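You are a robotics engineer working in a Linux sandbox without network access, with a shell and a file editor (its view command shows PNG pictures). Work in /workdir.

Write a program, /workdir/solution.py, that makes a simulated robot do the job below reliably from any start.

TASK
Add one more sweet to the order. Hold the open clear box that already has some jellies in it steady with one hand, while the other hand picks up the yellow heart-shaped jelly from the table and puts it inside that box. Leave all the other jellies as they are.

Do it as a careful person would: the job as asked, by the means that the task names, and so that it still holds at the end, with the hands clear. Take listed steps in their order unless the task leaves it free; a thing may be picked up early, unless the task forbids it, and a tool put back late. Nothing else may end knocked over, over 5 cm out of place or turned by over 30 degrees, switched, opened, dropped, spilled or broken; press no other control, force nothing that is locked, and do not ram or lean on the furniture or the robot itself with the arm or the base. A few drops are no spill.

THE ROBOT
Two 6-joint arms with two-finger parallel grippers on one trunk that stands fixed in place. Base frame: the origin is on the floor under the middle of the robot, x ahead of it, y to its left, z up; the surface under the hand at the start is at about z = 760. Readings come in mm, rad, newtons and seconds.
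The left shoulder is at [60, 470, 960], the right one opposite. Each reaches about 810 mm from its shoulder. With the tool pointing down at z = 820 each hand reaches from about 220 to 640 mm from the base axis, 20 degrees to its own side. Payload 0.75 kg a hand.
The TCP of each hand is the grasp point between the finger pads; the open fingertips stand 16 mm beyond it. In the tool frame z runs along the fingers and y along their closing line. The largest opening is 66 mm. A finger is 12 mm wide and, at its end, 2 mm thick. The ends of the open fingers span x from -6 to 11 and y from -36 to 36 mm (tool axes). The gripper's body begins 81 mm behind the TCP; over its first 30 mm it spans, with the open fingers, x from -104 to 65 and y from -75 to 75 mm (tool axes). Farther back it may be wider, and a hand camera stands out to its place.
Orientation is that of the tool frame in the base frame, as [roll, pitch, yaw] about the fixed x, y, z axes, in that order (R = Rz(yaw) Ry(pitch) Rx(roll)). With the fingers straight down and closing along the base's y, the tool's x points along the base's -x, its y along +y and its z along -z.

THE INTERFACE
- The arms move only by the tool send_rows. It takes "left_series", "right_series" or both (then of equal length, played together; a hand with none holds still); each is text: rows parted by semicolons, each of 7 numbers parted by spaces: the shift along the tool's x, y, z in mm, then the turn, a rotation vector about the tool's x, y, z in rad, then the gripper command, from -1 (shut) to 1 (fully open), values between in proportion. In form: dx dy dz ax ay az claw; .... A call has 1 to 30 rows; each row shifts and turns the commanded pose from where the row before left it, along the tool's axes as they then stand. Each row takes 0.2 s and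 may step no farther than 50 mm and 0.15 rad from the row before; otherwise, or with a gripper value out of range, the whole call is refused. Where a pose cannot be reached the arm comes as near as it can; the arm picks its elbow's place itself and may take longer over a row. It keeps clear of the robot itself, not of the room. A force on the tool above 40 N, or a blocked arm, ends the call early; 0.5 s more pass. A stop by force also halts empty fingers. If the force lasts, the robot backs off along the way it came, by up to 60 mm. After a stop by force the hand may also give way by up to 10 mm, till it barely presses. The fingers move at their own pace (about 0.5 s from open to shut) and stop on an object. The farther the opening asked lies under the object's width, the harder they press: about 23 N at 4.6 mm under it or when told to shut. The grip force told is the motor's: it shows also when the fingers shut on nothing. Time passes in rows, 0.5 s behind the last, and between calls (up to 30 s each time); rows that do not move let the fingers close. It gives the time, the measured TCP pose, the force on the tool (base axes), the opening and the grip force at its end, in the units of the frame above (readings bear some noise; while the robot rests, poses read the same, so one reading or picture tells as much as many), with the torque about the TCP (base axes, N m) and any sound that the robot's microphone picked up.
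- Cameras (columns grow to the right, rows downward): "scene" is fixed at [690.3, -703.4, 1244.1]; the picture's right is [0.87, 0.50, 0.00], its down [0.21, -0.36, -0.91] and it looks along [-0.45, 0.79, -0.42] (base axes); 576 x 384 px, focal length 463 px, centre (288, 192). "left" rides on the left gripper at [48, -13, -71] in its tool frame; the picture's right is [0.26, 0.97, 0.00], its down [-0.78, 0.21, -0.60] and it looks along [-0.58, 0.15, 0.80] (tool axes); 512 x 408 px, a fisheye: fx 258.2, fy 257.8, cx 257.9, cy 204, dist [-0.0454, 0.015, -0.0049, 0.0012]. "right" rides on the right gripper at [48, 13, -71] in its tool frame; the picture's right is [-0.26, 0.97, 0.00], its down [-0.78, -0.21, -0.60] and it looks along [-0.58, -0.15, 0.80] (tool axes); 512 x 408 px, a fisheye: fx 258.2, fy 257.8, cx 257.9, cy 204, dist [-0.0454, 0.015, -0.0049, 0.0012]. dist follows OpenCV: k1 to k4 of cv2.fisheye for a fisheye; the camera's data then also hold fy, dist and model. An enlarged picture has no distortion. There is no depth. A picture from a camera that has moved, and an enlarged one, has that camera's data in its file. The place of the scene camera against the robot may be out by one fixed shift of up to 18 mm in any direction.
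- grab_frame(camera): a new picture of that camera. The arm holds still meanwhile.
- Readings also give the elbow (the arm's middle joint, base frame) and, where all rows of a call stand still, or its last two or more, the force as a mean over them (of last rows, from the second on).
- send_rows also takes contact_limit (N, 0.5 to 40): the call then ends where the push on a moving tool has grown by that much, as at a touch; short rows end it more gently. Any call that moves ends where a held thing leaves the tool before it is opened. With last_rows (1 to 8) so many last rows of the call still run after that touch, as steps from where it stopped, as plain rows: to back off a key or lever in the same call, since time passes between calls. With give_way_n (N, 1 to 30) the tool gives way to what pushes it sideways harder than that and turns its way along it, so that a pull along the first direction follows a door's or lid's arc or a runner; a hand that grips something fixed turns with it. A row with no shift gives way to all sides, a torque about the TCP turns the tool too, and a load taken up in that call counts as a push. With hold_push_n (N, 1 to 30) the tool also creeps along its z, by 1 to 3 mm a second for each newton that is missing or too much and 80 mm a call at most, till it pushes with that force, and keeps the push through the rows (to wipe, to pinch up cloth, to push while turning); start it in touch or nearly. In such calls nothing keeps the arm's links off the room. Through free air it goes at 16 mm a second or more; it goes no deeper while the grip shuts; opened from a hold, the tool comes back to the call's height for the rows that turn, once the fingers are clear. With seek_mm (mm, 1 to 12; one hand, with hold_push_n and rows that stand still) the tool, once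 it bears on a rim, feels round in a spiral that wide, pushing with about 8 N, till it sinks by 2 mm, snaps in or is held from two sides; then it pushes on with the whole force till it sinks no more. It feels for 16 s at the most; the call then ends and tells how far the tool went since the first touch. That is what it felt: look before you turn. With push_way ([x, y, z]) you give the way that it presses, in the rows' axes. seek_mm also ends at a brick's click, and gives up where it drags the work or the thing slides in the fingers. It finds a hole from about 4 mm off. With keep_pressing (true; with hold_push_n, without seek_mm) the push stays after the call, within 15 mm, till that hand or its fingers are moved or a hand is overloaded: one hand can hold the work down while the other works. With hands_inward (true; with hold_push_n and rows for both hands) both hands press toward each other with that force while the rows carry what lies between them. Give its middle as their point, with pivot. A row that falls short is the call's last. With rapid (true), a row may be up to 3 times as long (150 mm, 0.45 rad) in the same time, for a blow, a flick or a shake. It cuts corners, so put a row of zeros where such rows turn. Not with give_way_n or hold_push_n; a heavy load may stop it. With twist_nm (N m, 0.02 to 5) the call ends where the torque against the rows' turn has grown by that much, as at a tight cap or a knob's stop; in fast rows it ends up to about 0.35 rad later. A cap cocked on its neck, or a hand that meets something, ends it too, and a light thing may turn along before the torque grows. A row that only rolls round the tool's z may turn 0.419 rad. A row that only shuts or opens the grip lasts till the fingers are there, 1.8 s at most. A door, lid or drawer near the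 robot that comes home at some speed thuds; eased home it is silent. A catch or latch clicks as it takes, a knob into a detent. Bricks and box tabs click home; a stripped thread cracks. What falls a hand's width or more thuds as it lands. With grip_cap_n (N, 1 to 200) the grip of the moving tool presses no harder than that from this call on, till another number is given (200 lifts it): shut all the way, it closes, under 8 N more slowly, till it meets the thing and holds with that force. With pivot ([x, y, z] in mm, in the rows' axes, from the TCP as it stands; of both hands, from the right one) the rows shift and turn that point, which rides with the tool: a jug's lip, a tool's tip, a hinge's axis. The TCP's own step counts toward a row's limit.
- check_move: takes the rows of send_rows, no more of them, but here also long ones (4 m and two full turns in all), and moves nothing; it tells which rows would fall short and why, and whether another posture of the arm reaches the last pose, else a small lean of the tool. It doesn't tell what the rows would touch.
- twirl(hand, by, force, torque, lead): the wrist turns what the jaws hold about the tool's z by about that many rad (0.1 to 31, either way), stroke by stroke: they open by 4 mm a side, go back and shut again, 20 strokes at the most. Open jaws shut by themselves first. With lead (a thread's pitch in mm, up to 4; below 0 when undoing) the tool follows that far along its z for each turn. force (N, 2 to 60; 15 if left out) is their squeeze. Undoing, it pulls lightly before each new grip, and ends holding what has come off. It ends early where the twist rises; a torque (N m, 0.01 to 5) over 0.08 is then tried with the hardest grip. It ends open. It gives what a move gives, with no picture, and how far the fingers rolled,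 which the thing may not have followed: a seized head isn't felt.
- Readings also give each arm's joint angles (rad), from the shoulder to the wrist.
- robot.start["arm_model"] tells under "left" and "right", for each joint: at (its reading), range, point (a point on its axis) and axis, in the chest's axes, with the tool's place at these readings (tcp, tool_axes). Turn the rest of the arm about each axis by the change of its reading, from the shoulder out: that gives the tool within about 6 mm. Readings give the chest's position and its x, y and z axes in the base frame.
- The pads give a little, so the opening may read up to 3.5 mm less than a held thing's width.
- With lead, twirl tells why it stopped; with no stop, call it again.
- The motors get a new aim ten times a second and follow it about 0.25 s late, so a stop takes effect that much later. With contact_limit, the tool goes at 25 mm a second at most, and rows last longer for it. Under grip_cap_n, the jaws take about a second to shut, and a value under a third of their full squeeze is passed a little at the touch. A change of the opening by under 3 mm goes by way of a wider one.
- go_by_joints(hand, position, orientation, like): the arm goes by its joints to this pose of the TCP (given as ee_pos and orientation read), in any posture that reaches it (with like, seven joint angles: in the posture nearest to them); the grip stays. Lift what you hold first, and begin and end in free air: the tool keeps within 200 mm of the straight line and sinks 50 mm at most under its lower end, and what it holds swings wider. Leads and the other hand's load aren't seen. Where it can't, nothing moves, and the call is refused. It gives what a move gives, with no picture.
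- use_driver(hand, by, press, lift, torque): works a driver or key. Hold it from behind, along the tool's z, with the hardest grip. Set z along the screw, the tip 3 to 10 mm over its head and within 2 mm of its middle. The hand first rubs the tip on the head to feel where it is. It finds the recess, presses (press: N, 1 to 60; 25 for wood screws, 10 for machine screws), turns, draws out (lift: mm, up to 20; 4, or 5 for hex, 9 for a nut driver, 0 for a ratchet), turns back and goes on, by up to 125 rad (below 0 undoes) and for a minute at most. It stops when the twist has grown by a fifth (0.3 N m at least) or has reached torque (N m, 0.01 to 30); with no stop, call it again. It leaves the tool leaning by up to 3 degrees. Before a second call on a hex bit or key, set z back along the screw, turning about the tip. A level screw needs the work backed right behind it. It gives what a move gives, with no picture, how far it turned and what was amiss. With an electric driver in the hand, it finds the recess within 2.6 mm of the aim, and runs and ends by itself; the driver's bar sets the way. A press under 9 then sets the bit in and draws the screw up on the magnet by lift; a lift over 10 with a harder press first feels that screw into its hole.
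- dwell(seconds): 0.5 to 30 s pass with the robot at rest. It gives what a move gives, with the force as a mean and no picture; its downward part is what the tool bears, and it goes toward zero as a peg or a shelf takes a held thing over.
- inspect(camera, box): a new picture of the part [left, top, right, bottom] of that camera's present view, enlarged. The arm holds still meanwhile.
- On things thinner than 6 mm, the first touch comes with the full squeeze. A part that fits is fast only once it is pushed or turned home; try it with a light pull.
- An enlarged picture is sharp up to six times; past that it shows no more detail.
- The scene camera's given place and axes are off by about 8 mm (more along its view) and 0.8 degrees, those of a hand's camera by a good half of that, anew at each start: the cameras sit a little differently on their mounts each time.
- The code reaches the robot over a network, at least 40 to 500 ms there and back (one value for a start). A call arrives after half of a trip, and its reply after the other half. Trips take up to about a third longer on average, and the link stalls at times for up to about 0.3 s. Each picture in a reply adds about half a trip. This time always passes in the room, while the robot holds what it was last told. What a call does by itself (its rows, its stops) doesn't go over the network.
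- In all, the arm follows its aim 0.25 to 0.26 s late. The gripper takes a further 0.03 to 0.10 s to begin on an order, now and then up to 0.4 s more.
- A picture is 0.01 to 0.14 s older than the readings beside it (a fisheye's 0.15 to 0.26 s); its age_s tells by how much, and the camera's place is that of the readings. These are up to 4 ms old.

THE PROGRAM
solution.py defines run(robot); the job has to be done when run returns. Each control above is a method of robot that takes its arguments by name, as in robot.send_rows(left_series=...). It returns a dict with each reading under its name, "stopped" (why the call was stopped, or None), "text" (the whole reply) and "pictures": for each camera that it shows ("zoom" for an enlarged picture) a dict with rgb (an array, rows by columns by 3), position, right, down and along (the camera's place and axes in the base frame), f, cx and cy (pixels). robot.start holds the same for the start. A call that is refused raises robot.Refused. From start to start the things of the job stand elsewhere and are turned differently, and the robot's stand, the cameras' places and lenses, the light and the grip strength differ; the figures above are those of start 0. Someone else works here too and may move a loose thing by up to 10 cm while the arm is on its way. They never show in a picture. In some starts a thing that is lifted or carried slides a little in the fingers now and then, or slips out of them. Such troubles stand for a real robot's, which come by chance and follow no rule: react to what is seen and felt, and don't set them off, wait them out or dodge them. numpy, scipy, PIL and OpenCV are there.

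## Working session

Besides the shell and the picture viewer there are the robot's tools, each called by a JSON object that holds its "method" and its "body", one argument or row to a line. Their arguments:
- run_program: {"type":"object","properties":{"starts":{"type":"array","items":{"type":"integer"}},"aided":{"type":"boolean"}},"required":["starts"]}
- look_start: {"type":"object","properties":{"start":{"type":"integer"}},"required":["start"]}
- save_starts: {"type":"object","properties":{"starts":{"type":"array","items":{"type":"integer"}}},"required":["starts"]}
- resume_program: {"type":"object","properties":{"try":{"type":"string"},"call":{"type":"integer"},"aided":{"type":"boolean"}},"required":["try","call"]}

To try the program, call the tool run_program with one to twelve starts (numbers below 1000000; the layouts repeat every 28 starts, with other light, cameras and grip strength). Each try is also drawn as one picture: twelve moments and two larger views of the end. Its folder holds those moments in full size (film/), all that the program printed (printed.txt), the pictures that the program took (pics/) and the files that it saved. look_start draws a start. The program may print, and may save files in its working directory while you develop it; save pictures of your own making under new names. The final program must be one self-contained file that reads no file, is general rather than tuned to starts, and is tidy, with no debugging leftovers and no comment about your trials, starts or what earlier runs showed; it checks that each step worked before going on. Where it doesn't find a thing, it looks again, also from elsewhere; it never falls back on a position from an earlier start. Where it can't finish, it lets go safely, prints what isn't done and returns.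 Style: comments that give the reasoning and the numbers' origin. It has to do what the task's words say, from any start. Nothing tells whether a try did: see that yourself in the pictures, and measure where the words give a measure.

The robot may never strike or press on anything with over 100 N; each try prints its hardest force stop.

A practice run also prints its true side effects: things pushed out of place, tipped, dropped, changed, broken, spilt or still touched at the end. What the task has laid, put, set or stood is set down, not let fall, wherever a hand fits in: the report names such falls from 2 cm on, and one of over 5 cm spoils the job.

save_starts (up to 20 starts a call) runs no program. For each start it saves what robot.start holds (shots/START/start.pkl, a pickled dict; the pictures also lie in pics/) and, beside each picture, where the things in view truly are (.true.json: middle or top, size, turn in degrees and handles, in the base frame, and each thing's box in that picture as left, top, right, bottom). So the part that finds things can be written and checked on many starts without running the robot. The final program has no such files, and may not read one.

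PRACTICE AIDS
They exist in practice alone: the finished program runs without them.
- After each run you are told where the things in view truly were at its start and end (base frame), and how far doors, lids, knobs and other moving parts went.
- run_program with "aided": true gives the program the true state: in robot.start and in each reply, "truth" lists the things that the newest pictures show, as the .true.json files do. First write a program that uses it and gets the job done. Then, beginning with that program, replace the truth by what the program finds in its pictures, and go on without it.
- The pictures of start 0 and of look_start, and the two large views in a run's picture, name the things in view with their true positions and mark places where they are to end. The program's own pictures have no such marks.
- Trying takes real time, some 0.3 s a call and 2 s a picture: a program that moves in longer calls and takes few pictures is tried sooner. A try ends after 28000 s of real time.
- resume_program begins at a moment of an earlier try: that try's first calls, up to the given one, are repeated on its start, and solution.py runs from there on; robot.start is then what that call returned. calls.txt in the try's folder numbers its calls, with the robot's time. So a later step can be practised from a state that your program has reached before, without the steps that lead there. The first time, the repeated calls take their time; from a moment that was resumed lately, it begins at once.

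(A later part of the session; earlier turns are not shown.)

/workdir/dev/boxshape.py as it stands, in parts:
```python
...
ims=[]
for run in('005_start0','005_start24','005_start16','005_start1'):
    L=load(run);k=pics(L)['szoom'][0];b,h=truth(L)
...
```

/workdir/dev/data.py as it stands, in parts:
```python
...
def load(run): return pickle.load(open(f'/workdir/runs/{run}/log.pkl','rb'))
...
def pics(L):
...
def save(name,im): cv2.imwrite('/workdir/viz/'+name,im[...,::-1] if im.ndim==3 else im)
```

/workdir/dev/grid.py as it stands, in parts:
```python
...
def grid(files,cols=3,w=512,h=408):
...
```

```bash
cd /workdir/dev; for f in data.py geo.py grid.py boxfit0.py fing2.py heart1.py kin.py; do echo "=== $f"; cat $f; done
```

```text
=== data.py
import pickle,glob,sys,json,os
sys.path.insert(0,'/workdir/dev')
from geo import *
from grid import grid
np.set_printoptions(precision=1,suppress=True,linewidth=200)
def load(run): return pickle.load(open(f'/workdir/runs/{run}/log.pkl','rb'))
RUNS=['005_start%d'%s for s in(0,1,7,12,16,18,21,24)]
def pics(L):
    out={}
    for k,r in L:
        if k=='start':
            for c,p in r['pictures'].items(): out['s_'+c]=(p,r,c)
        elif k=='szoom': out['szoom']=(r['pictures']['zoom'],r,'scene')
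        elif k in('pic','zoom'):
            out[r['tag']+('z' if k=='zoom' else '')]=(list(r['pictures'].values())[0],r,r['hand'])
    return out
def truth(L):
    T=L[0][1]['truth']
    return [t for t in T if t['name']=='order box'][0],[t for t in T if t['name']=='heart jelly'][0]
def save(name,im): cv2.imwrite('/workdir/viz/'+name,im[...,::-1] if im.ndim==3 else im)
=== geo.py
import numpy as np,cv2,pickle,json
from scipy.spatial.transform import Rotation as Rot
from scipy.optimize import least_squares
def camR(k):
    R=np.array([k['right'],k['down'],k['along']],float).T
    U,_,V=np.linalg.svd(R);return U@V
def proj(k,P,R=None,p=None):
    R=camR(k) if R is None else R; p=np.array(k['position']) if p is None else p
    d=(np.asarray(P,float)-p)@R
    if 'dist' in k:
        r=np.hypot(d[...,0],d[...,1])+1e-9;t=np.arctan2(r,d[...,2]);D=k['dist']
        td=t*(1+D[0]*t**2+D[1]*t**4+D[2]*t**6+D[3]*t**8)
        return np.stack([k['cx']+k['f']*td*d[...,0]/r,k['cy']+k['fy']*td*d[...,1]/r],-1)
    return np.stack([k['cx']+k['f']*d[...,0]/d[...,2],k['cy']+k['f']*d[...,1]/d[...,2]],-1)
def jelly_pts(t):
    c=np.array(t['centre']);a=np.linspace(0,2*np.pi,24,endpoint=False)
    ring=lambda r,z:np.c_[c[0]+r*np.cos(a),c[1]+r*np.sin(a),np.full(24,z)]
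    return np.vstack([ring(20,t['top_z']-22),ring(18,t['top_z']-6),ring(12,t['top_z']-1)])
def truecam(k,things):
    J=[t for t in things if 'jelly' in t['name'] and 'box' in t]
    if len(J)<3: return None
    R0=camR(k);p0=np.array(k['position'])
    P=np.array([jelly_pts(t) for t in J]);B=np.array([t['box'] for t in J],float)
    def f(x):
        q=proj(k,P,Rot.from_rotvec(x[:3]).as_matrix()@R0,p0+x[3:])
        return np.r_[(np.c_[q.min(1),q.max(1)]-B).ravel(),x[3:]/15]
    s=least_squares(f,np.zeros(6),loss='soft_l1',x_scale=[.01]*3+[3]*3)
    s=least_squares(f,s.x,loss='cauchy',x_scale=[.01]*3+[3]*3)
    return s.x,np.median(abs(s.fun)),len(J)
=== grid.py
import sys,cv2,numpy as np,os
def grid(files,cols=3,w=512,h=408):
    ims=[]
    for f in files:
        im=cv2.imread(f) if isinstance(f,str) else f
        s=min(w/im.shape[1],h/im.shape[0])
        im=cv2.resize(im,None,fx=s,fy=s,interpolation=cv2.INTER_AREA if s<1 else cv2.INTER_CUBIC)[:h,:w]
        c=np.zeros((h,w,3),np.uint8);c[:im.shape[0],:im.shape[1]]=im
        if isinstance(f,str): cv2.putText(c,os.path.basename(f)[:-4],(5,18),0,0.6,(0,255,255),1)
        ims.append(c)
    while len(ims)%cols: ims.append(np.zeros((h,w,3),np.uint8))
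    return np.vstack([np.hstack(ims[i:i+cols]) for i in range(0,len(ims),cols)])
if __name__=='__main__':
    cv2.imwrite(sys.argv[1],grid(sys.argv[3:],int(sys.argv[2])))
=== boxfit0.py
import sys;sys.path.insert(0,'/workdir/dev')
from data import *
def ring(a,b,r,z):
    P=[];N=[]
    for k,(sx,sy) in enumerate([(1,1),(-1,1),(-1,-1),(1,-1)]):
        for t in np.linspace(0,1,8):
            an=(k+t)*np.pi/2;n=np.array([np.cos(an),np.sin(an)]);P.append([sx*(a-r),sy*(b-r)]+r*n);N.append(n)
        nx,ny=[(-1,1),(-1,-1),(1,-1),(1,1)][k]
        p0=P[-1];p1=np.array([nx*(a-r),ny*(b-r)])+r*n
        for t in np.linspace(0,1,24)[1:-1]:P.append(p0+(p1-p0)*t);N.append(n)
    P=np.array(P);return np.c_[P,np.full(len(P),z)],np.c_[N,np.zeros(len(P))]
def samp(I,q,border=0): 
    s=q.shape[:-1];q=q.reshape(-1,q.shape[-2] if q.ndim>2 else 1,2).astype('f4')
    return cv2.remap(I,q[...,0],q[...,1],cv2.INTER_LINEAR,borderValue=border).reshape(s+I.shape[2:])
def place(k,x,R0,t0,P):
    c=np.array(k['position']);return (P@R0.T+t0-c)@Rot.from_rotvec(x[3:]).as_matrix().T+c+x[:3]
def outline(k,x,R0,t0,sh):
    a,b,r,zt,zs,da=sh
    P1,N=ring(a-da,b-da,r-da,zt);P2,_=ring(a,b,r,zs)
    q1=proj(k,place(k,x,R0,t0,P1));q2=proj(k,place(k,x,R0,t0,P2))
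    t=proj(k,place(k,x,R0,t0,P1+np.cross(N,[0,0,1])))-q1;n=np.c_[t[:,1],-t[:,0]];n/=np.linalg.norm(n,axis=1)[:,None]
    low=((q2-q1)*n).sum(1)>0
    return np.where(low[:,None],q2,q1),n,low
def icp(k,R0,t0,sh,x,wins=(30,20,12,8,5,3,3)):
    rgb=k['rgb'].astype('f4');I=cv2.GaussianBlur(rgb[...,2],(0,0),.8)
    free=cv2.erode((cv2.GaussianBlur(rgb.max(2),(0,0),1)>60).astype('f4'),np.ones((3,3)))
    for w in wins:
        q,n,low=outline(k,x,R0,t0,sh);s=np.arange(-w-1,w+1.1,.5)
        Q=q[:,None]+s[:,None]*n[:,None];pr=samp(I,Q,np.nan)
        g=np.nan_to_num(pr[:,:-4]-pr[:,4:])*(pr[:,:-4]>110);i=g.argmax(1);ok=g.max(1)>15
        e=q+s[2:-2][i][:,None]*n
        ok&=np.hypot(e[:,0]-k['cx'],e[:,1]-k['cy'])<258
        f=lambda y:np.r_[((outline(k,y,R0,t0,sh)[0]-e)*n).sum(1)[ok],y/[8,8,8,.05,.05,.05]]
        x=least_squares(f,x,loss='cauchy',f_scale=max(1,w/4),x_scale=[1,1,1,.005,.005,.005]).x
    r=f(x)[:-6];ok[ok]=abs(r)<2.5
    return x,e,n,ok
def jelly_obs(k,x,R0,t0,J):
    out=[]
    g=np.arange(-24,24.1,.5);G=np.stack([*np.meshgrid(g,g),np.zeros((len(g),)*2)],-1)
    rr,aa=np.meshgrid(np.arange(2,13,1.),np.arange(60)*np.pi/30);D=np.stack([rr*np.cos(aa),rr*np.sin(aa)],-1)*2
    for P in J:
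        q=proj(k,place(k,x,R0,t0,P+G));pa=samp(k['rgb'].astype('f4'),q)
        if pa[16:-16,16:-16].max(2).min()<70: continue
        I=pa[...,1]+pa[...,0];I=cv2.GaussianBlur(I,(0,0),1)-cv2.GaussianBlur(I,(0,0),5)
        best=[]
        for dy in np.arange(-8,8.1,.5):
            for dx in np.arange(-8,8.1,.5):
                v=samp(I,D+[48+2*dx,48+2*dy]);v=v-v.mean(0);v=v.reshape(5,12,-1)
                best.append(((v.mean(0)**2).mean()/(v**2).mean(),dx,dy))
        s,dx,dy=max(best)
        if s>.36: out.append((P,proj(k,place(k,x,R0,t0,P+[dx,dy,0])),s,dx,dy))
    return out
Rb=Rot.from_euler('z',55,degrees=True).as_matrix()
JW=np.array([[367,-166,803],[406,-136,782],[435,-96,803],[413,-196,784],[497,-198,783],[528,-155,782.]])
J=(JW-[430,-147,760])@Rb
if __name__=='__main__':
    sh=np.array([92,123,30,95,86,.5]);obs=[]
    for run in RUNS:
        L=load(run);P=pics(L);b,h=truth(L);B=np.array([*b['centre'][:2],760])
        for tag in("s_right","r1000","r945","p970","p910"):
            k=P[tag][0]
            x,e,n,ok=icp(k,Rb,B,sh,np.zeros(6));jo=jelly_obs(k,x,Rb,B,J)
            print(run,tag,x[:3],np.degrees(x[3:]),ok.sum(),len(jo),np.array([j[3:] for j in jo]).mean(0) if jo else '')
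            obs.append((run,tag,{a:v for a,v in k.items() if a!='rgb'},B,x,e,n,ok,jo))
    pickle.dump(obs,open('dev/obs.pkl','wb'))
=== fing2.py
import sys;sys.path.insert(0,'/workdir/dev')
from fing0 import *
from scipy.sparse import lil_matrix
def model(sh,g):
    xa,xb,xo,xi,yt,yo,ta=sh;y=g/2+yt
    E=[([xa,y+ta,16],[xo,y+yo,-4]),([xb,y,16],[xi,y+3,-20]),([xa,y,16],[xb,y,16])]
    P=[];T=[]
    for sg in(1,-1):
        for i,(a,b) in enumerate(E):
            a=np.array(a)*[1,sg,1];b=np.array(b)*[1,sg,1]
            tt=np.linspace(.15,.85,10)[:,None]
            P.append(a+(b-a)*tt);T.append(np.tile((b-a)/np.linalg.norm(b-a)*sg*(1 if i==0 else -1),(10,1)))
    return np.vstack(P),np.vstack(T)
def ol(k,x,sh,g):
    P,T=model(sh,g);q=proj(k,P-x[:3]);t=proj(k,P+T-x[:3])-q;n=np.c_[t[:,1],-t[:,0]];return q,n/np.linalg.norm(n,axis=1)[:,None]
sh=np.array([7,-2,12,-15,-1,11,1.5])
for it in range(2):
  O=[];X=[]
  for j,run in enumerate(RUNS):
    L=load(run);P=pics(L);k0=toolcam(L[0][1],'left');x=np.zeros(3)
    for tag in('s_left','h890','h835','p910','p850'):
        if tag not in P:continue
        k=dict(k0,rgb=P[tag][0]['rgb']);g=P[tag][1]['left_finger_gap']
        I=np.sqrt(cv2.GaussianBlur(k['rgb'].max(2).astype('f4'),(0,0),.7))*16;I=I*I/256
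        for w in((25,15,8,4,3) if tag=='s_left' else (5,3)):
            q,n=ol(k,x,sh,g);ss=np.arange(-w-1,w+1.1,.25)
            pr=samp(I,q[:,None]+ss[:,None]*n[:,None]);gr=(pr[:,8:]-pr[:,:-8])*(pr[:,:-8]<130);e=q+ss[4:-4][gr.argmax(1)][:,None]*n;ok=gr.max(1)>8
            f=lambda y:((ol(k,y,sh,g)[0]-e)*n).sum(1)[ok]
            x=least_squares(f,x,loss='cauchy',f_scale=w/4).x
        if it and j<3:print(run,tag,x)
        O.append((k,j,e,n,ok,g))
    X.append(x)
  def f(y): return np.concatenate([((ol(k,y[7+3*i:10+3*i],y[:7],g)[0]-e)*n).sum(1)*ok for (k,i,e,n,ok,g) in O]+[[(y[0]+y[1]-5)*3]])
  r=least_squares(f,np.r_[sh,np.concatenate(X)],loss='soft_l1');sh=r.x[:7];X=r.x[7:].reshape(-1,3)
  print(sh,np.median(abs(r.fun)),np.percentile(abs(r.fun),95),X.mean(0),X.std(0))
=== heart1.py
import sys;sys.path.insert(0,'/workdir/dev')
from boxfit0 import *
from scipy.interpolate import CubicSpline
AN=np.array([0,7,15,30,50,70,90,110,130,150,165,180.])
A=np.radians(np.arange(2,360,4.))
def ol(k,x,sh,H):
    sp=CubicSpline(AN,sh[:len(AN)],bc_type='clamped')
    def pt(a,s,z):
        r=sp(abs((np.degrees(a)+180)%360-180))*s;return np.c_[r*np.cos(a+x[3]),r*np.sin(a+x[3]),np.full(len(a),z)]@Rot.from_rotvec([x[4],x[5],0]).as_matrix().T+H+x[:3]
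    q1=proj(k,pt(A,1,1));q2=proj(k,pt(A,sh[-1],sh[-2]));t=proj(k,pt(A+.01,1,1))-proj(k,pt(A-.01,1,1))
    n=-np.c_[t[:,1],-t[:,0]];n/=np.linalg.norm(n,axis=1)[:,None]
    return np.where((((q2-q1)*n).sum(1)>0)[:,None],q2,q1),n
sh=np.array([21,20,18,17,17,19,21,22,22,20,18,16,15,.94])
D=[]
for run in RUNS:
    L=load(run);P=pics(L);b,h=truth(L);H=np.array([*h['centre'][:2],760.]);c=np.array(h['corners'])-h['centre'];tip=c[c[:,2]>-5][0]
    for tag in('h835z','h835','h890b','h890'):
        k=P[tag][0];rgb=cv2.GaussianBlur(k['rgb'].astype('f4'),(0,0),.8);I=np.log((rgb[...,0]+.4*rgb[...,2]+10)/(rgb[...,1]+10))
        g=np.arange(-40,40,1.);G=np.stack([*np.meshgrid(g,g,indexing='ij'),np.full((len(g),)*2,12)],-1)
        pa=samp(I,proj(k,G+H));sc=cv2.GaussianBlur(pa,(0,0),10)-cv2.GaussianBlur(pa,(0,0),16);i=np.unravel_index(sc[15:-15,15:-15].argmax(),(50,50))
        D.append([run,tag,k,I,H,np.array([g[i[0]+15],g[i[1]+15],3,np.arctan2(tip[1],tip[0]),0,0])])
for it in range(3):
    O=[]
    for d in D:
        run,tag,k,I,H,x=d;ppm=k['f']/np.linalg.norm(k['position']-H)
        for w in((5,3,2,1.5) if it==0 else (1.5,1)):
            q,n=ol(k,x,sh,H);ss=np.arange(-w*ppm-1,w*ppm+1.1,.25)
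            pr=samp(I,q[:,None]+ss[:,None]*n[:,None]);gr=(pr[:,:-8]-pr[:,8:]);e=q+ss[4:-4][gr.argmax(1)][:,None]*n
            f=lambda y:np.r_[((ol(k,y,sh,H)[0]-e)*n).sum(1)/ppm,y[4:]*8]
            x=least_squares(f,x,loss='soft_l1',f_scale=w/6).x
        d[5]=x;O.append((k,H,e,n,ppm))
    from scipy.sparse import lil_matrix
    m=len(sh)
    def f(y):
        sp=CubicSpline(AN,y[:len(AN)],bc_type='clamped')
        return np.concatenate([np.r_[((ol(k,y[m+6*i:m+6+6*i],y[:m],H)[0]-e)*n).sum(1)/ppm*(1 if ppm>4 else .3),y[m+6*i+4:m+6*i+6]*8*(1 if ppm>4 else .3)] for i,(k,H,e,n,ppm) in enumerate(O)]+[[(sp(104)*2+sp(157.5)-21.8*2-19.3)*100]])
    y=np.r_[sh,np.concatenate([d[5] for d in D])];S=lil_matrix((92*len(O)+1,len(y)));S[:,:m]=1
    for i in range(len(O)):S[92*i:92*i+92,m+6*i:m+6*i+6]=1
    r=least_squares(f,y,loss='soft_l1',f_scale=.2,jac_sparsity=S,x_scale='jac',max_nfev=60);sh=r.x[:m]
    for i,d in enumerate(D):d[5]=r.x[m+6*i:m+6*i+6]
    print(sh,sh[-1],np.median(abs(r.fun)))
ims=[]
for run,tag,k,I,H,x in D:
    print(run[9:],tag,x[:3],np.degrees(x[3:]),end=' | ' if tag!='h890' else '\n')
    if tag=='h835z':
        im=k['rgb'].copy();Q=ol(k,x,sh,H)[0]
        for q in Q:cv2.circle(im,tuple((q*8).astype(int)),4,(255,0,0),-1,cv2.LINE_AA,3)
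        c=Q.mean(0).astype(int);ims.append(im[c[1]-150:c[1]+150,c[0]-150:c[0]+150])
save('a.png',grid(ims[:4],4,300,300))
=== kin.py
import numpy as np
from scipy.spatial.transform import Rotation as Rot
from scipy.optimize import least_squares
class Kin:
    def __init__(s,start,h):
        m=start['arm_model'][h];s.at=np.array(m['at']);s.pt=np.array(m['point'])+start['chest position'];s.ax=np.array(m['axis'])
        s.tcp=np.array(m['tcp'])+start['chest position'];s.R=Rot.from_matrix(np.array(m['tool_axes']).T).as_matrix()
    def fk(s,q):
        p,R=s.tcp,s.R
        for i in range(6,-1,-1):
            T=Rot.from_rotvec(s.ax[i]*(q[i]-s.at[i])).as_matrix();p=T@(p-s.pt[i])+s.pt[i];R=T@R
        return p,R
    def ik(s,p,R,q0):
        def f(q):
            a,A=s.fk(q);return np.r_[a-p,200*Rot.from_matrix(A@R.T).as_rotvec(),q[2]]
        return least_squares(f,q0,method='lm').x
```

```bash
cd /workdir/dev; for f in plan0.py fing0.py; do echo "=== $f"; cat $f; done; cat ../shots/0/pics/*scene.true.json | head -c 5000
```

```text
=== plan0.py
import numpy as np
from scipy.spatial.transform import Rotation as Rot
from scipy.optimize import differential_evolution
np.set_printoptions(precision=1,suppress=True,linewidth=200)
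def hand(g):
    P=[]
    zs=np.arange(16,-74,-5.)
    for s in(1,-1):
        for sx in(1,-1):
            for yy in(np.interp(-zs,[-16,35,73],[2,27,28]),np.interp(-zs,[-16,73],[0,8])):
                P.append(np.c_[2.5+sx*np.interp(-zs,[-16,50,60,73],[5.5,29,27,20]),s*(g/2+yy),zs])
    F=np.vstack(P)
    blk=lambda x,y,z:np.stack(np.meshgrid(*[np.linspace(a,b,int(abs(b-a)/5)+1) for a,b in(x,y,z)]),-1).reshape(-1,3)
    B=np.vstack([blk((-18,23),(-76,76),(-73,-73)),blk((-18,-18),(-76,76),(-73,-100)),blk((-37,-23),(-10,10),(-87,-87)),blk((44,68),(-25,0),(-70,-70)),blk((-110,-90),(-23,23),(-97,-97))])
    return F,B
def sdf(P):
    t=np.clip(P[:,2],0,95)/95;r=20+7*t
    a=abs(P[:,0])-(78+9*t-r);b=abs(P[:,1])-(109+9*t-r)
    return np.hypot(np.maximum(a,0),np.maximum(b,0))+np.minimum(np.maximum(a,b),0)-r
J=np.array([[-51.7,40.7,47],[-4.8,26,26],[44.6,25.2,46],[-50,-14,26],[-3,-29,48],[49,-30,27]])
a=np.linspace(0,2*np.pi,16,endpoint=False)
H=np.vstack([np.c_[2.5+20*np.cos(a),19*np.sin(a),np.full(16,z)] for z in(24,6)])
F,B=hand(46)
Rb=Rot.from_euler('z',55,degrees=True).as_matrix()
def ev(x,box,L):
    u,v,h,psi,th,ph=x
    R=Rot.from_euler('xyz',[ph,th,90+psi],degrees=True).as_matrix()@np.diag([-1.,1,-1])
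    Hh=H@R.T;p=np.array([u,v,0])-[*Hh.mean(0)[:2],Hh[:,2].min()-3-h]
    f=np.vstack([F@R.T,Hh])+p;b=B@R.T+p
    d=sdf(f);c1=np.where(f[:,2]<96,-d,np.hypot(np.maximum(-d,0),f[:,2]-96)).min()
    d=sdf(b);c2=np.where(b[:,2]<96,np.where(d>45,d,np.maximum(-d,b[:,2]-96)),np.hypot(np.maximum(abs(d-3)-3,0),b[:,2]-96)).min()
    cj=np.maximum(np.hypot(f[:,None,0]-J[:,0],f[:,None,1]-J[:,1])-20.5,f[:,None,2]-J[:,2]).min()
    w=Rb@(p-200*R[:,2])+[*box,760];reach=L-np.linalg.norm(w-[60,470,960])
    return c1,c2,cj,reach
for box,hs in(((430,-47),(0,)),((480,-97),(0,)),((430,-147),(0,5,15)),((480,-197),(15,30,45)),((462,-162),(15,30))):
    for h in hs:
        def c(x):
            c1,c2,cj,r=ev([x[0],x[1],h,*x[2:]],box,601);return -min(c1,c2+5,cj)+3*max(0,-r)
        s=differential_evolution(c,[(-50,60),(20,95),(-100,100),(-5,45),(-30,30)],seed=1,maxiter=80,popsize=14,polish=False)
        print(box,h,s.x,np.array(ev([*s.x[:2],h,*s.x[2:]],box,601)))
=== fing0.py
import sys;sys.path.insert(0,'/workdir/dev')
from boxfit0 import *
def toolcam(st,h):
    k=dict(st['pictures'][h]);R=Rot.from_euler('xyz',st[h+'_orientation']).as_matrix()
    k['position']=R.T@(k['position']-st[h+'_ee_pos'])
    for a in('right','down','along'):k[a]=R.T@k[a]
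    return k
if __name__=='__main__':
    ims=[]
    for h in('left','right'):
      for s in (0,1,2,3):
        st=pickle.load(open(f'shots/{s}/start.pkl','rb'));k=toolcam(st,h)
        print(k['position'],k['along']*100,k['f'],k['cx'],k['cy'])
        im=cv2.resize((255*(k['rgb']/255.)**.6).astype('u1'),None,fx=2,fy=2,interpolation=cv2.INTER_CUBIC)
        d=lambda q,c,r=8:cv2.circle(im,tuple((((q+.5)*2-.5)*8).astype(int)),r,c,-1,cv2.LINE_AA,3)
        for sg in(1,-1):
            for a,b in(([8,35,16],[26,60,-35]),([-3,33,16],[-21,37,-35]),([8,33,16],[-3,33,16])):
                for q in proj(k,np.linspace(a,b,15)*[1,sg,1]):d(q,(255,0,0))
        ims.append(im[200:500,212:812])
    save('a.png',grid(ims[:3]+ims[4:7],3,600,300))
{"time_s": 0.0, "things": [{"name": "order box", "centre": [430.0, -147.0, 808.0], "size": [189.0, 251.0, 96.0], "yaw": 55.0, "tilt": 0, "foot_top_z": [760.0, 856.0], "box": [239, 205, 408, 351]}, {"name": "heart jelly", "centre": [428.0, 112.0, 769.0], "corners": [[411.0, 103.0, 761.0], [425.0, 90.0, 760.0], [449.0, 114.0, 766.0], [421.0, 132.0, 760.0]], "top_z": 782.0, "box": [360, 214, 380, 232]}, {"name": "flower jelly", "centre": [367.0, -166.0, 793.0], "corners": [[347.0, -165.0, 790.0], [374.0, -185.0, 784.0], [387.0, -160.0, 785.0], [367.0, -146.0, 791.0]], "top_z": 807.0, "box": [264, 263, 290, 286]}, {"name": "swirl jelly", "centre": [367.0, -166.0, 774.0], "corners": [[346.0, -166.0, 769.0], [367.0, -187.0, 769.0], [388.0, -166.0, 769.0], [367.0, -146.0, 769.0]], "top_z": 784.0, "box": [265, 282, 290, 296]}, {"name": "shell jelly", "centre": [451.0, -166.0, 794.0], "corners": [[432.0, -166.0, 786.0], [452.0, -186.0, 791.0], [471.0, -172.0, 791.0], [452.0, -146.0, 791.0]], "top_z": 808.0, "box": [310, 277, 337, 301]}, {"name": "daisy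 jelly", "centre": [435.0, -96.0, 792.0], "corners": [[416.0, -96.0, 788.0], [442.0, -116.0, 784.0], [455.0, -90.0, 787.0], [435.0, -76.0, 790.0]], "top_z": 806.0, "box": [320, 253, 345, 276]}, {"name": "flower jelly", "centre": [406.0, -136.0, 772.0], "corners": [[386.0, -130.0, 764.0], [399.0, -156.0, 763.0], [427.0, -135.0, 769.0], [406.0, -116.0, 769.0]], "top_z": 786.0, "box": [294, 271, 318, 294]}, {"name": "star jelly", "centre": [413.0, -196.0, 773.0], "corners": [[396.0, -198.0, 771.0], [405.0, -216.0, 764.0], [431.0, -198.0, 771.0], [413.0, -175.0, 770.0]], "top_z": 786.0, "box": [279, 291, 307, 317]}, {"name": "heart jelly", "centre": [435.0, -96.0, 772.0], "corners": [[417.0, -104.0, 763.0], [430.0, -117.0, 763.0], [456.0, -96.0, 769.0], [430.0, -75.0, 763.0]], "top_z": 784.0, "box": [319, 271, 344, 284]}, {"name": "rose jelly", "centre": [453.0, -167.0, 773.0], "corners": [[433.0, -160.0, 764.0], [447.0, -186.0, 764.0], [473.0, -172.0, 764.0], [459.0, -147.0, 764.0]], "top_z": 786.0, "box": [311, 295, 337, 313]}, {"name": "flower jelly", "centre": [527.0, 29.0, 794.0], "corners": [[508.0, 30.0, 791.0], [534.0, 9.0, 785.0], [547.0, 35.0, 786.0], [527.0, 49.0, 791.0]], "top_z": 808.0, "box": [397, 234, 419, 252]}, {"name": "ring jelly", "centre": [457.0, -230.0, 774.0], "corners": [[437.0, -224.0, 764.0], [457.0, -251.0, 769.0], [477.0, -237.0, 764.0], [457.0, -210.0, 769.0]], "top_z": 785.0, "box": [293, 311, 322, 340]}, {"name": "dahlia jelly", "centre": [483.0, -124.0, 773.0], "corners": [[464.0, -119.0, 765.0], [478.0, -143.0, 765.0], [503.0, -129.0, 765.0], [488.0, -105.0, 765.0]], "top_z": 787.0, "box": [339, 280, 365, 304]}, {"name": "barcode sticker", "centre": [540.0, -195.0, 806.0], "size": [36.0, 17.0, 0.0], "yaw": 62.0, "tilt": 94, "foot_top_z": [787.0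, 826.0], "box": [363, 300, 380, 321]}, {"name": "ring jelly", "centre": [527.0, 28.0, 774.0], "corners": [[508.0, 34.0, 764.0], [527.0, 8.0, 769.0], [547.0, 22.0, 764.0], [527.0, 49.0, 769.0]], "top_z": 785.0}, {"name": "daisy jelly", "centre": [497.0, -198.0, 772.0], "corners": [[477.0, -198.0, 769.0], [504.0, -219.0, 764.0], [517.0, -193.0, 764.0], [493.0, -180.0, 765.0]], "top_z": 786.0, "box": [327, 308, 356, 336]}]}
```

```bash
cd /workdir; cat > /tmp/v.py <<'E'
import sys;sys.path.insert(0,'/workdir/dev')
from data import *
L=load('005_start0');P=pics(L)
ims=[]
for t in ['s_scene','s_left','s_right','h980','h890','h835','r1000','r945','r905','p970','p910']:
    im=P[t][0]['rgb'].copy();cv2.putText(im,t,(5,20),0,.7,(255,255,0),2);ims.append(im)
save('a.png',grid(ims,4))
print(L[0][1].keys());print(L[0][1]['arm_model']['left']);print({k:v for k,v in P['s_left'][0].items() if k!='rgb'})
for t in L[0][1]['truth']: 
    if 'jelly' not in t['name']: print(t)
E
python /tmp/v.py; cat runs/006_start18/out.txt; cat runs/006_start0/out.txt
```

```text
dict_keys(['stopped', 'text', 'clock', 'left_ee_pos', 'left_orientation', 'left_contact_force', 'left_moment', 'left_finger_gap', 'left_gripper_force', 'left_joint angles', 'left_elbow', 'right_ee_pos', 'right_orientation', 'right_contact_force', 'right_moment', 'right_finger_gap', 'right_gripper_force', 'right_joint angles', 'right_elbow', 'chest position', 'chest axes', 'truth', 'pictures', 'arm_model'])
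{'at': [1.0547, 0.28798, 0.0, 1.18298, 0.00052, 1.68477, 1.05366], 'range': [[-3.05433, 3.05433], [-1.81514, 1.22173], [0.0, 0.0], [0.03491, 3.10669], [-3.05433, 3.05433], [-1.8326, 2.19911], [-3.05433, 3.05433]], 'point': [[60.0, 470.0, -48.0], [60.0, 470.0, 0.0], [60.0, 470.0, 0.0], [130.2, 346.2, 270.7], [228.4, 173.2, 290.7], [277.5, 86.6, 300.7], [276.8, 87.9, 195.9]], 'axis': [[0.0, 0.0, -1.0], [0.8697, 0.4935, 0.0], [0.0, 0.0, 0.0], [0.8697, 0.4935, 0.0], [-0.491, 0.8654, -0.0998], [0.8698, 0.4935, -0.0006], [0.0074, -0.0119, 0.9999]], 'slides': [False, False, False, False, False, False, False], 'tcp': [276.1, 89.0, 100.9], 'tool_axes': [[-1.0, 0.0003, 0.0066], [0.0004, 0.9999, 0.0119], [-0.0066, 0.0119, -0.9999]]}
{'position': array([ 228.9,   75.6, 1132.2]), 'right': array([-0.3,  1. ,  0. ]), 'down': array([0.8, 0.2, 0.6]), 'along': array([ 0.6,  0.2, -0.8]), 'f': 258.2, 'cx': 257.9, 'cy': 204.0, 'fy': 257.8, 'dist': array([-0.,  0., -0.,  0.]), 'model': 'fisheye', 'age_s': 0.2}
{'name': 'order box', 'centre': [430.0, -147.0, 808.0], 'size': [189.0, 251.0, 96.0], 'yaw': 55.0, 'tilt': 0, 'foot_top_z': [760.0, 856.0]}
{'name': 'barcode sticker', 'centre': [540.0, -195.0, 806.0], 'size': [36.0, 17.0, 0.0], 'yaw': 62.0, 'tilt': 94, 'foot_top_z': [787.0, 826.0]}
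[ 300. -400. 1000.] [-1.3 -0.7  0.9] F14 [ 0.5  0.5 -0.2] F9
[(158.9, '(row 1: the arm is stretched; short by 187.0 mm and 0.0 rad; no c'), (133.8, '(row 1: the arm is stretched; short by 165.0 mm and 0.0 rad; no c'), (204.5, 's end (1 is at the shoulder); short by 222.0 mm and 0.0 rad; no c')]
reach 585
[ 353.  -32. 1000.] [ 0.6 -0.6 -6. ] F34 [-0.3 -0.4 -3.3] F15 [ 0.7 -0.4 -2.3] F39 [0.2 0.2 0.9] F23
[360. -46. 960.] [-2.1 -0.6  6.2] F18 [ 0.7 -0.8  2.8] F7 [-0.4  1.5 -3.8] F20 [ 0.4 -1.6  2.8] F19
[364. -54. 930.] [-0.3 -0.4  3.7] F10 [-0.8 -0.2 -2. ] F35 [ 0.1  0.1 -0.3] F26
[366. -57. 920.] [ 0.5 -1.1  4.3] F10 [-0.6 -1.1  1.4] F3 [-0.3  1.4 -2.3] F6 [ 0.8 -0.3  0.7] F22
[366. -58. 915.] [-0.9 -0.8  2.3] F11 [-0.5 -0.3 -2.3] F36 [ 1.  -0.4 -2.5] F35 [-0.   0.8 -4.7] F35
[367. -58. 912.] [ 0.7 -0.   3.4] F11 [ 0.3 -0.   1. ] F27
reach 595
[ 358.  -41. 1000.] [ 0.9  0.4 -2.9] F11 [-0.2 -0.3  4.6] F11 [-1.5 -0.8 -1. ] F12 [ 0.  -1.3  4.5] F36
  !! stopped in row 2 (left hand): the force on the tool passed its limit at 40 N (the readings are from after the stop); the commanded pose is now the measured one []
[365. -55. 960.] [ 0.2  2.6 -1.4] F15 [ 1.7 -2.4 -0.8] F16 [-1.3  1.8 -4.7] F2 [ 1.2 -0.9  0.6] F37
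[369. -63. 930.] [-0.1  0.6 -6.5] F8 [ 0.   0.3 -5.7] F8 [ 0.2 -0.1 -3.1] F17 [-1.  -0.4 -0.3] F15
[371. -66. 920.] [-0.3 -0.2  8.1] F33 [ 0.4 -0.7  2. ] F11 [ 0.2  0.4 -2.1] F38 [ 0.  -0.1  0.7] F22
[371. -67. 915.] [-0.9 -0.8 -1.8] F12 [ 0.3 -0.8 -3.6] F19 [ 0.1 -0.6  0.8] F39
  !! stopped in row 2 (left hand): the force on the tool passed its limit at 40 N (the readings are from after the stop); the commanded pose is now the measured one []
[372. -68. 912.] [-0.8  1.4 -5. ] F14 [-1.4  0.6 -7.3] F31 [ 0.6 -1.9  5.1] F13 [-1.3  0.7 -9.8] F30
reach 600
[ 360.  -46. 1000.] [  1.6  -1.  -18.7] F9 [0.6 0.4 1.7] F10 [-0.7 -0.3  1.8] F39 [  0.3  -0.6 -10. ] F35
[367. -60. 960.] [-0.5  0.3 -3.4] F34 [ 0.4 -0.7 -5.1] F33 [ 0.7 -0.8  2.4] F38 [-0.8  1.3 -6.4] F34
  !! stopped in row 2 (left hand): the force on the tool passed its limit at 40 N (the readings are from after the stop); the commanded pose is now the measured one []
[372. -68. 930.] [-0.7 -2.6 13. ] F18 [-0.9 -0.3 -2.6] F35 [-0.4  0.1 -2.9] F29 [ 0.2 -1.2  5.1] F22
[373. -70. 920.] [ -1.1   1.2 -12.8] F7 [ 0.2  0.1 -7.4] F12 [ 0.2 -0.2 -3.2] F28 [-0.1  0.8  1.8] F38
[374. -71. 915.] [-0.  -1.7  7.1] F34 [-0.6 -0.3  1.1] F26 [-0.4 -0.4  0.9] F5
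[374. -72. 912.] [-0.5  0.9 -3.5] F35 [ 1.4  0.5 -2.9] F38 [-0.6 -0.9 -1.6] F25 [-0.8 -0.9 -1.8] F15
reach 603
[ 362.  -49. 1000.] [ -0.2  -0.  -14.1] F9 [-0.1  0.8 13.1] F15 [  0.1  -0.7 -22.7] F39 [-0.3  0.3 15.4] F30
[369. -62. 960.] [ 0.2 -0.4  1.1] F21
[373. -71. 930.] [ 0.  -0.3  2.4] F10 [0.5 0.  2.6] F17 [-1.2 -0.4 -8.5] F37 [-0.8  0.3  1.4] F9
[375. -73. 920.] [1.3 1.1 8.2] F26 [ 1.3 -1.5  0.7] F22 [-0.4  2.  -7. ] F8 [-0.2 -1.5  4.5] F10
[375. -74. 915.] [ -1.8   0.9 -10.2] F23 [ 0.9 -2.1 13.1] F17 [ 0.4  1.  -6.7] F17 [ 0.4 -1.6  3.5] F32
[376. -75. 912.] [-0.   0.7  2.2] F15 [ 0.1 -0.6  3.7] F12 [-1.8 -0.3 -7.9] F34 [ 1.1  0.2 -0. ] F23
[(236.8, '(row 1: the arm is stretched; short by 311.0 mm and 0.0 rad; no c'), (253.2, '(row 1: the arm is stretched; short by 296.0 mm and 0.0 rad; no c'), (272.0, '(row 1: the arm is stretched; short by 327.0 mm and 0.0 rad; no c')]
[ 300. -400. 1000.] [-0.9 -0.5  0.9] F14 [-0.2  0.8 -1. ] F12 [-0.1  0.  -0.6] F12
[(163.5, '(row 1: the arm is stretched; short by 208.0 mm and 0.0 rad; no c'), (171.7, '(row 1: the arm is stretched; short by 205.0 mm and 0.0 rad; no c'), (228.1, 's end (1 is at the shoulder); short by 250.0 mm and 0.0 rad; no c')]
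reach 585
[ 353.  -32. 1000.] [-0.3 -1.4 -5.1] F8 [-0.5  0.6 -3.9] F33 [-0.6  0.1  0.9] F19
[360. -46. 960.] [-0.7 -0.8  3.2] F6 [ 0.6 -0.3 -0.5] F7
[364. -54. 930.] [-0.1  1.3 -0.5] F11 [-0.1 -0.1 -2.4] F34 [-0.3  0.4 -5.2] F37 [-1.6 -0.1 -3.5] F8
[366. -57. 920.] [-1.1  0.6  5. ] F30 [ 0.2 -1.8  1.4] F19 [ 0.7 -0.4 -0.4] F5
[366. -58. 915.] [-1.4  0.3  0.3] F21 [-0.2 -0.  -3. ] F16 [ 0.5 -0.2  1.6] F27 [ 0.6 -0.4  1.6] F12
[367. -58. 912.] [-0.6  1.3 -2.1] F15 [ 0.6 -0.3  3.1] F33 [ 0.8  0.3 -3.4] F12 [-1.1 -0.2  0.7] F12
reach 595
[ 358.  -41. 1000.] [ 0.4 -0.3 -4.6] F11 [0.4 0.  3.7] F32 [-1.5 -1.   2. ] F11 [-0.8 -0.1  2.6] F4
[365. -55. 960.] [2.4 1.1 2.5] F5 [-0.3  1.6 -4.1] F36 [-0.5  0.  -3.1] F8 [ 0.4 -2.1 -0.2] F36
[369. -63. 930.] [-0.1  2.2 -1.2] F21 [ 1.1 -0.2  1.7] F34 [-0.6 -0.1 -5.9] F28 [-1.   1.3  0.5] F39
[371. -66. 920.] [ 0.3 -1.8  9.9] F8 [-1.3  0.9 -3.3] F34 [ 0.6 -1.4  6.3] F21 [-0.7  0.5 -6.1] F31
[371. -67. 915.] [ 0.2  0.7 -0.6] F26
[372. -68. 912.] [ 0.6 -0.1 -0.3] F19
reach 600
[ 360.  -46. 1000.] [ 0.2 -0.8 -8.1] F9 [-0.2 -0.3  5. ] F31 [-0.4  0.6 -4.7] F39 [-0.9 -0.8  5. ] F34
[367. -60. 960.] [-0.4 -0.8  1. ] F11 [-0.6  0.7 -0.2] F2
[372. -68. 930.] [ 0.2  2.1 -3.4] F21 [ 0.9 -1.9 -3.5] F24 [-0.4  0.5 -3.4] F6 [ 0.3  0.4 10.1] F14
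[373. -70. 920.] [-1.  -0.6  2.1] F4 [ 0.2 -0.5 -1.8] F35 [-0.6  0.1 -4.6] F29 [-0.1  0.4 -2.6] F15
[374. -71. 915.] [-0.1  0.9 -0.2] F25
[374. -72. 912.] [-1.5 -0.9  3.4] F27 [ 0.  -1.6  4.8] F35 [-0.9  0.5 -3.1] F13 [ 2.1 -0.6  6.4] F19
reach 603
[ 362.  -49. 1000.] [  0.1  -0.5 -10.1] F7 [-0.4 -0.   5.8] F19 [-1.7  1.3 -5. ] F36 [ 0.1 -0.7  6.7] F30
[369. -62. 960.] [ 0.4 -1.4 -0.2] F27 [-1.   1.2 -4.9] F20 [ 0.1 -0.3  3.5] F22 [-0.   0.9 -2.9] F18
[373. -71. 930.] [ 1.  -1.   6.5] F24 [-1.6  1.5 -6.2] F35 [ 0.2 -0.4 -3.8] F18 [-0.3  0.4 -5.7] F27
[375. -73. 920.] [-0.9 -1.3 -0.8] F23 [-0.7  0.7  7.4] F34 [ 1.  -1.   6.5] F24 [-0.2  1.8 -6.8] F35
[375. -74. 915.] [-1.3 -1.3  2.6] F27 [-0.1 -0.8  3.8] F29 [ -0.9   1.7 -12. ] F9 [ 0.6 -1.   8.2] F33
[376. -75. 912.] [-0.8  1.5 -0.3] F14 [ 0.5 -1.3  3.3] F9 [-0.3 -0.8  6.4] F20 [-0.2  1.2 -7.3] F31
[(248.0, '(row 1: the arm is stretched; short by 311.0 mm and 0.0 rad; no c'), (266.2, '(row 1: the arm is stretched; short by 296.0 mm and 0.0 rad; no c'), (243.7, '(row 1: the arm is stretched; short by 326.0 mm and 0.0 rad; no c')]
```

View /workdir/viz/a.png

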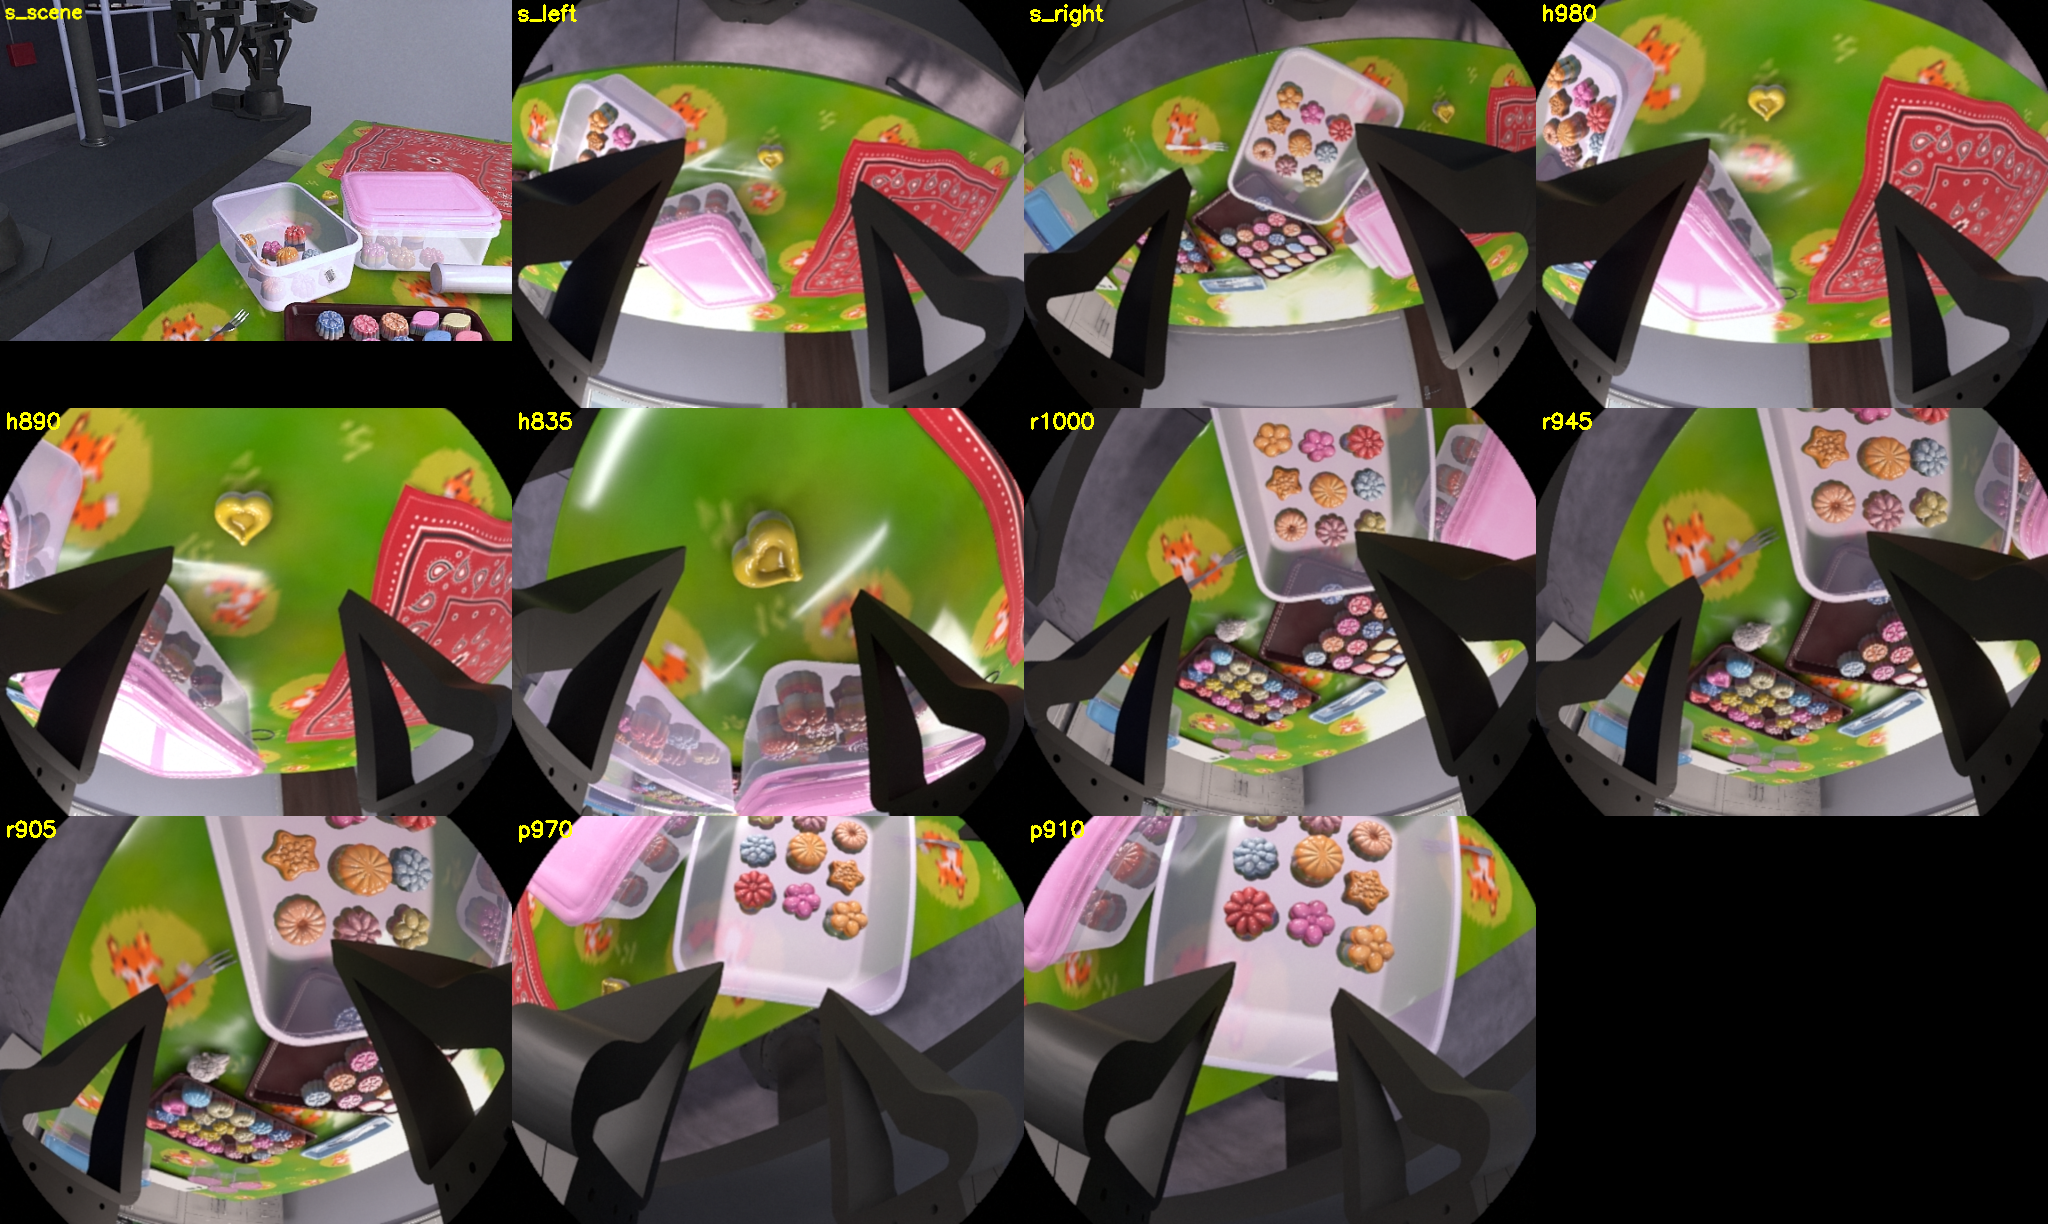

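```bash
cd /workdir; cat dev/lag2.py; head -c 1500 runs/005_start0/calls.txt; python - <<'E'
import sys;sys.path.insert(0,'/workdir/dev')
from data import *
L=load('005_start0')
print([k for k,r in L])
print(L[3][1].keys() if isinstance(L[3][1],dict) else L[3])
print(L[3][1]['text'])
E
```

```text
import sys;sys.path.insert(0,'dev')
from data import *;from kin import *
import PIL
np.set_printoptions(precision=2)
W=290;img=np.full((2*W,6*W,3),255,np.uint8)
cols=[(255,0,0),(0,160,0),(0,0,255),(200,150,0),(0,170,170),(200,0,200),(0,0,0),(130,130,130)]
for ci,run in enumerate(RUNS):
    L=load(run);st=L[0][1];h='left';K=Kin(st,h);prev=np.array(st[h+'_joint angles']);D=[]
    for k,r in L:
        if k=='mv' and r['hand']==h:
            q=np.array(r[h+'_joint angles']);qc=K.ik(r['cp'],r['cR'],q)
            p,R=K.fk(q);Jm=np.array([np.r_[(K.fk(q+1e-4*e)[0]-p)/1000,Rot.from_matrix(K.fk(q+1e-4*e)[1]@R.T).as_rotvec()]/1e-4 for e in np.eye(7)])
            tau=Jm@np.r_[r[h+'_contact_force'],r[h+'_moment']]
            D.append([np.degrees(q-prev),np.degrees(qc-q),tau,q]);prev=q
    D=np.array(D)[:,:,[0,1,3,4,5,6]];D2=D[D[:,3,2]>.9]
    f=lambda a,j,s:np.median(D2[D2[:,0,j]*s>.2,a,j])
    print(run,'lag half',np.array([(f(1,j,1)-f(1,j,-1))/2 for j in range(6)]),'mid',np.array([(f(1,j,1)+f(1,j,-1))/2 for j in range(6)]),'tau half',np.array([(f(2,j,1)-f(2,j,-1))/2 for j in range(6)]))
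    for j in range(6):
        for d in D:
            if d[3,2]>.9: cv2.circle(img,(int(W*j+W/2+np.arcsinh(d[0,j]*3)*22),int(W/2-d[1,j]*60)),2,cols[ci],-1)
            cv2.circle(img,(int(W*j+W/2+np.clip(d[2,j]*[60,25,25,200,200,2000][j],-140,140)),int(1.5*W-d[1,j]*60)),2,cols[ci],-1 if d[3,2]>.9 else 1)
for j in range(6):cv2.line(img,(W*j,0),(W*j,2*W),(0,0,0))
for y in(W//2,W,W*3//2):cv2.line(img,(0,y),(6*W,y),(180,180,180))
save('a.png',img)
1 0.1 s inspect
2 2.2 s send_rows
3 2.3 s grab_frame
4 4.3 s send_rows
5 4.4 s grab_frame
6 5.9 s send_rows
7 6.8 s send_rows
8 7.8 s send_rows
9 8.6 s send_rows
10 9.4 s send_rows
11 9.5 s grab_frame
12 10.6 s send_rows
13 11.4 s send_rows
14 11.5 s grab_frame
15 11.7 s inspect
16 13.2 s send_rows
17 14.0 s send_rows
18 14.8 s send_rows
19 15.6 s send_rows
20 16.4 s send_rows
21 17.2 s send_rows
22 17.3 s grab_frame
23 19.9 s send_rows
24 20.8 s send_rows
25 21.6 s send_rows
26 22.5 s send_rows
27 23.3 s send_rows
28 24.1 s send_rows
29 24.9 s send_rows
30 25.0 s grab_frame
31 26.3 s send_rows
32 27.1 s send_rows
33 27.2 s grab_frame
34 27.4 s inspect
35 29.0 s send_rows
36 29.8 s send_rows
37 35.8 s send_rows
38 35.9 s grab_frame
39 37.3 s send_rows
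40 38.3 s send_rows
41 38.4 s grab_frame
42 39.7 s send_rows
43 40.5 s send_rows
44 41.5 s send_rows
45 42.5 s send_rows
46 43.3 s send_rows
47 44.2 s send_rows
48 44.3 s grab_frame
['start', 'szoom', 'mv', 'pic', 'mv', 'pic', 'mv', 'mv', 'mv', 'mv', 'mv', 'pic', 'mv', 'mv', 'pic', 'zoom', 'mv', 'mv', 'mv', 'mv', 'mv', 'mv', 'pic', 'mv', 'mv', 'mv', 'mv', 'mv', 'mv', 'mv', 'pic', 'mv', 'mv', 'pic', 'zoom', 'mv', 'mv', 'mv', 'pic', 'mv', 'mv', 'pic', 'mv', 'mv', 'mv', 'mv', 'mv', 'mv', 'pic']
dict_keys(['stopped', 'text', 'clock', 'left_ee_pos', 'left_orientation', 'left_contact_force', 'left_moment', 'left_finger_gap', 'left_gripper_force', 'left_joint angles', 'left_elbow', 'right_ee_pos', 'right_orientation', 'right_contact_force', 'right_moment', 'right_finger_gap', 'right_gripper_force', 'right_joint angles', 'right_elbow', "left joints allow a turn about the tool's z of", 'chest position', 'chest axes', 'truth', 'pictures', 'taken', 'hand', 'tag'])
taken
```

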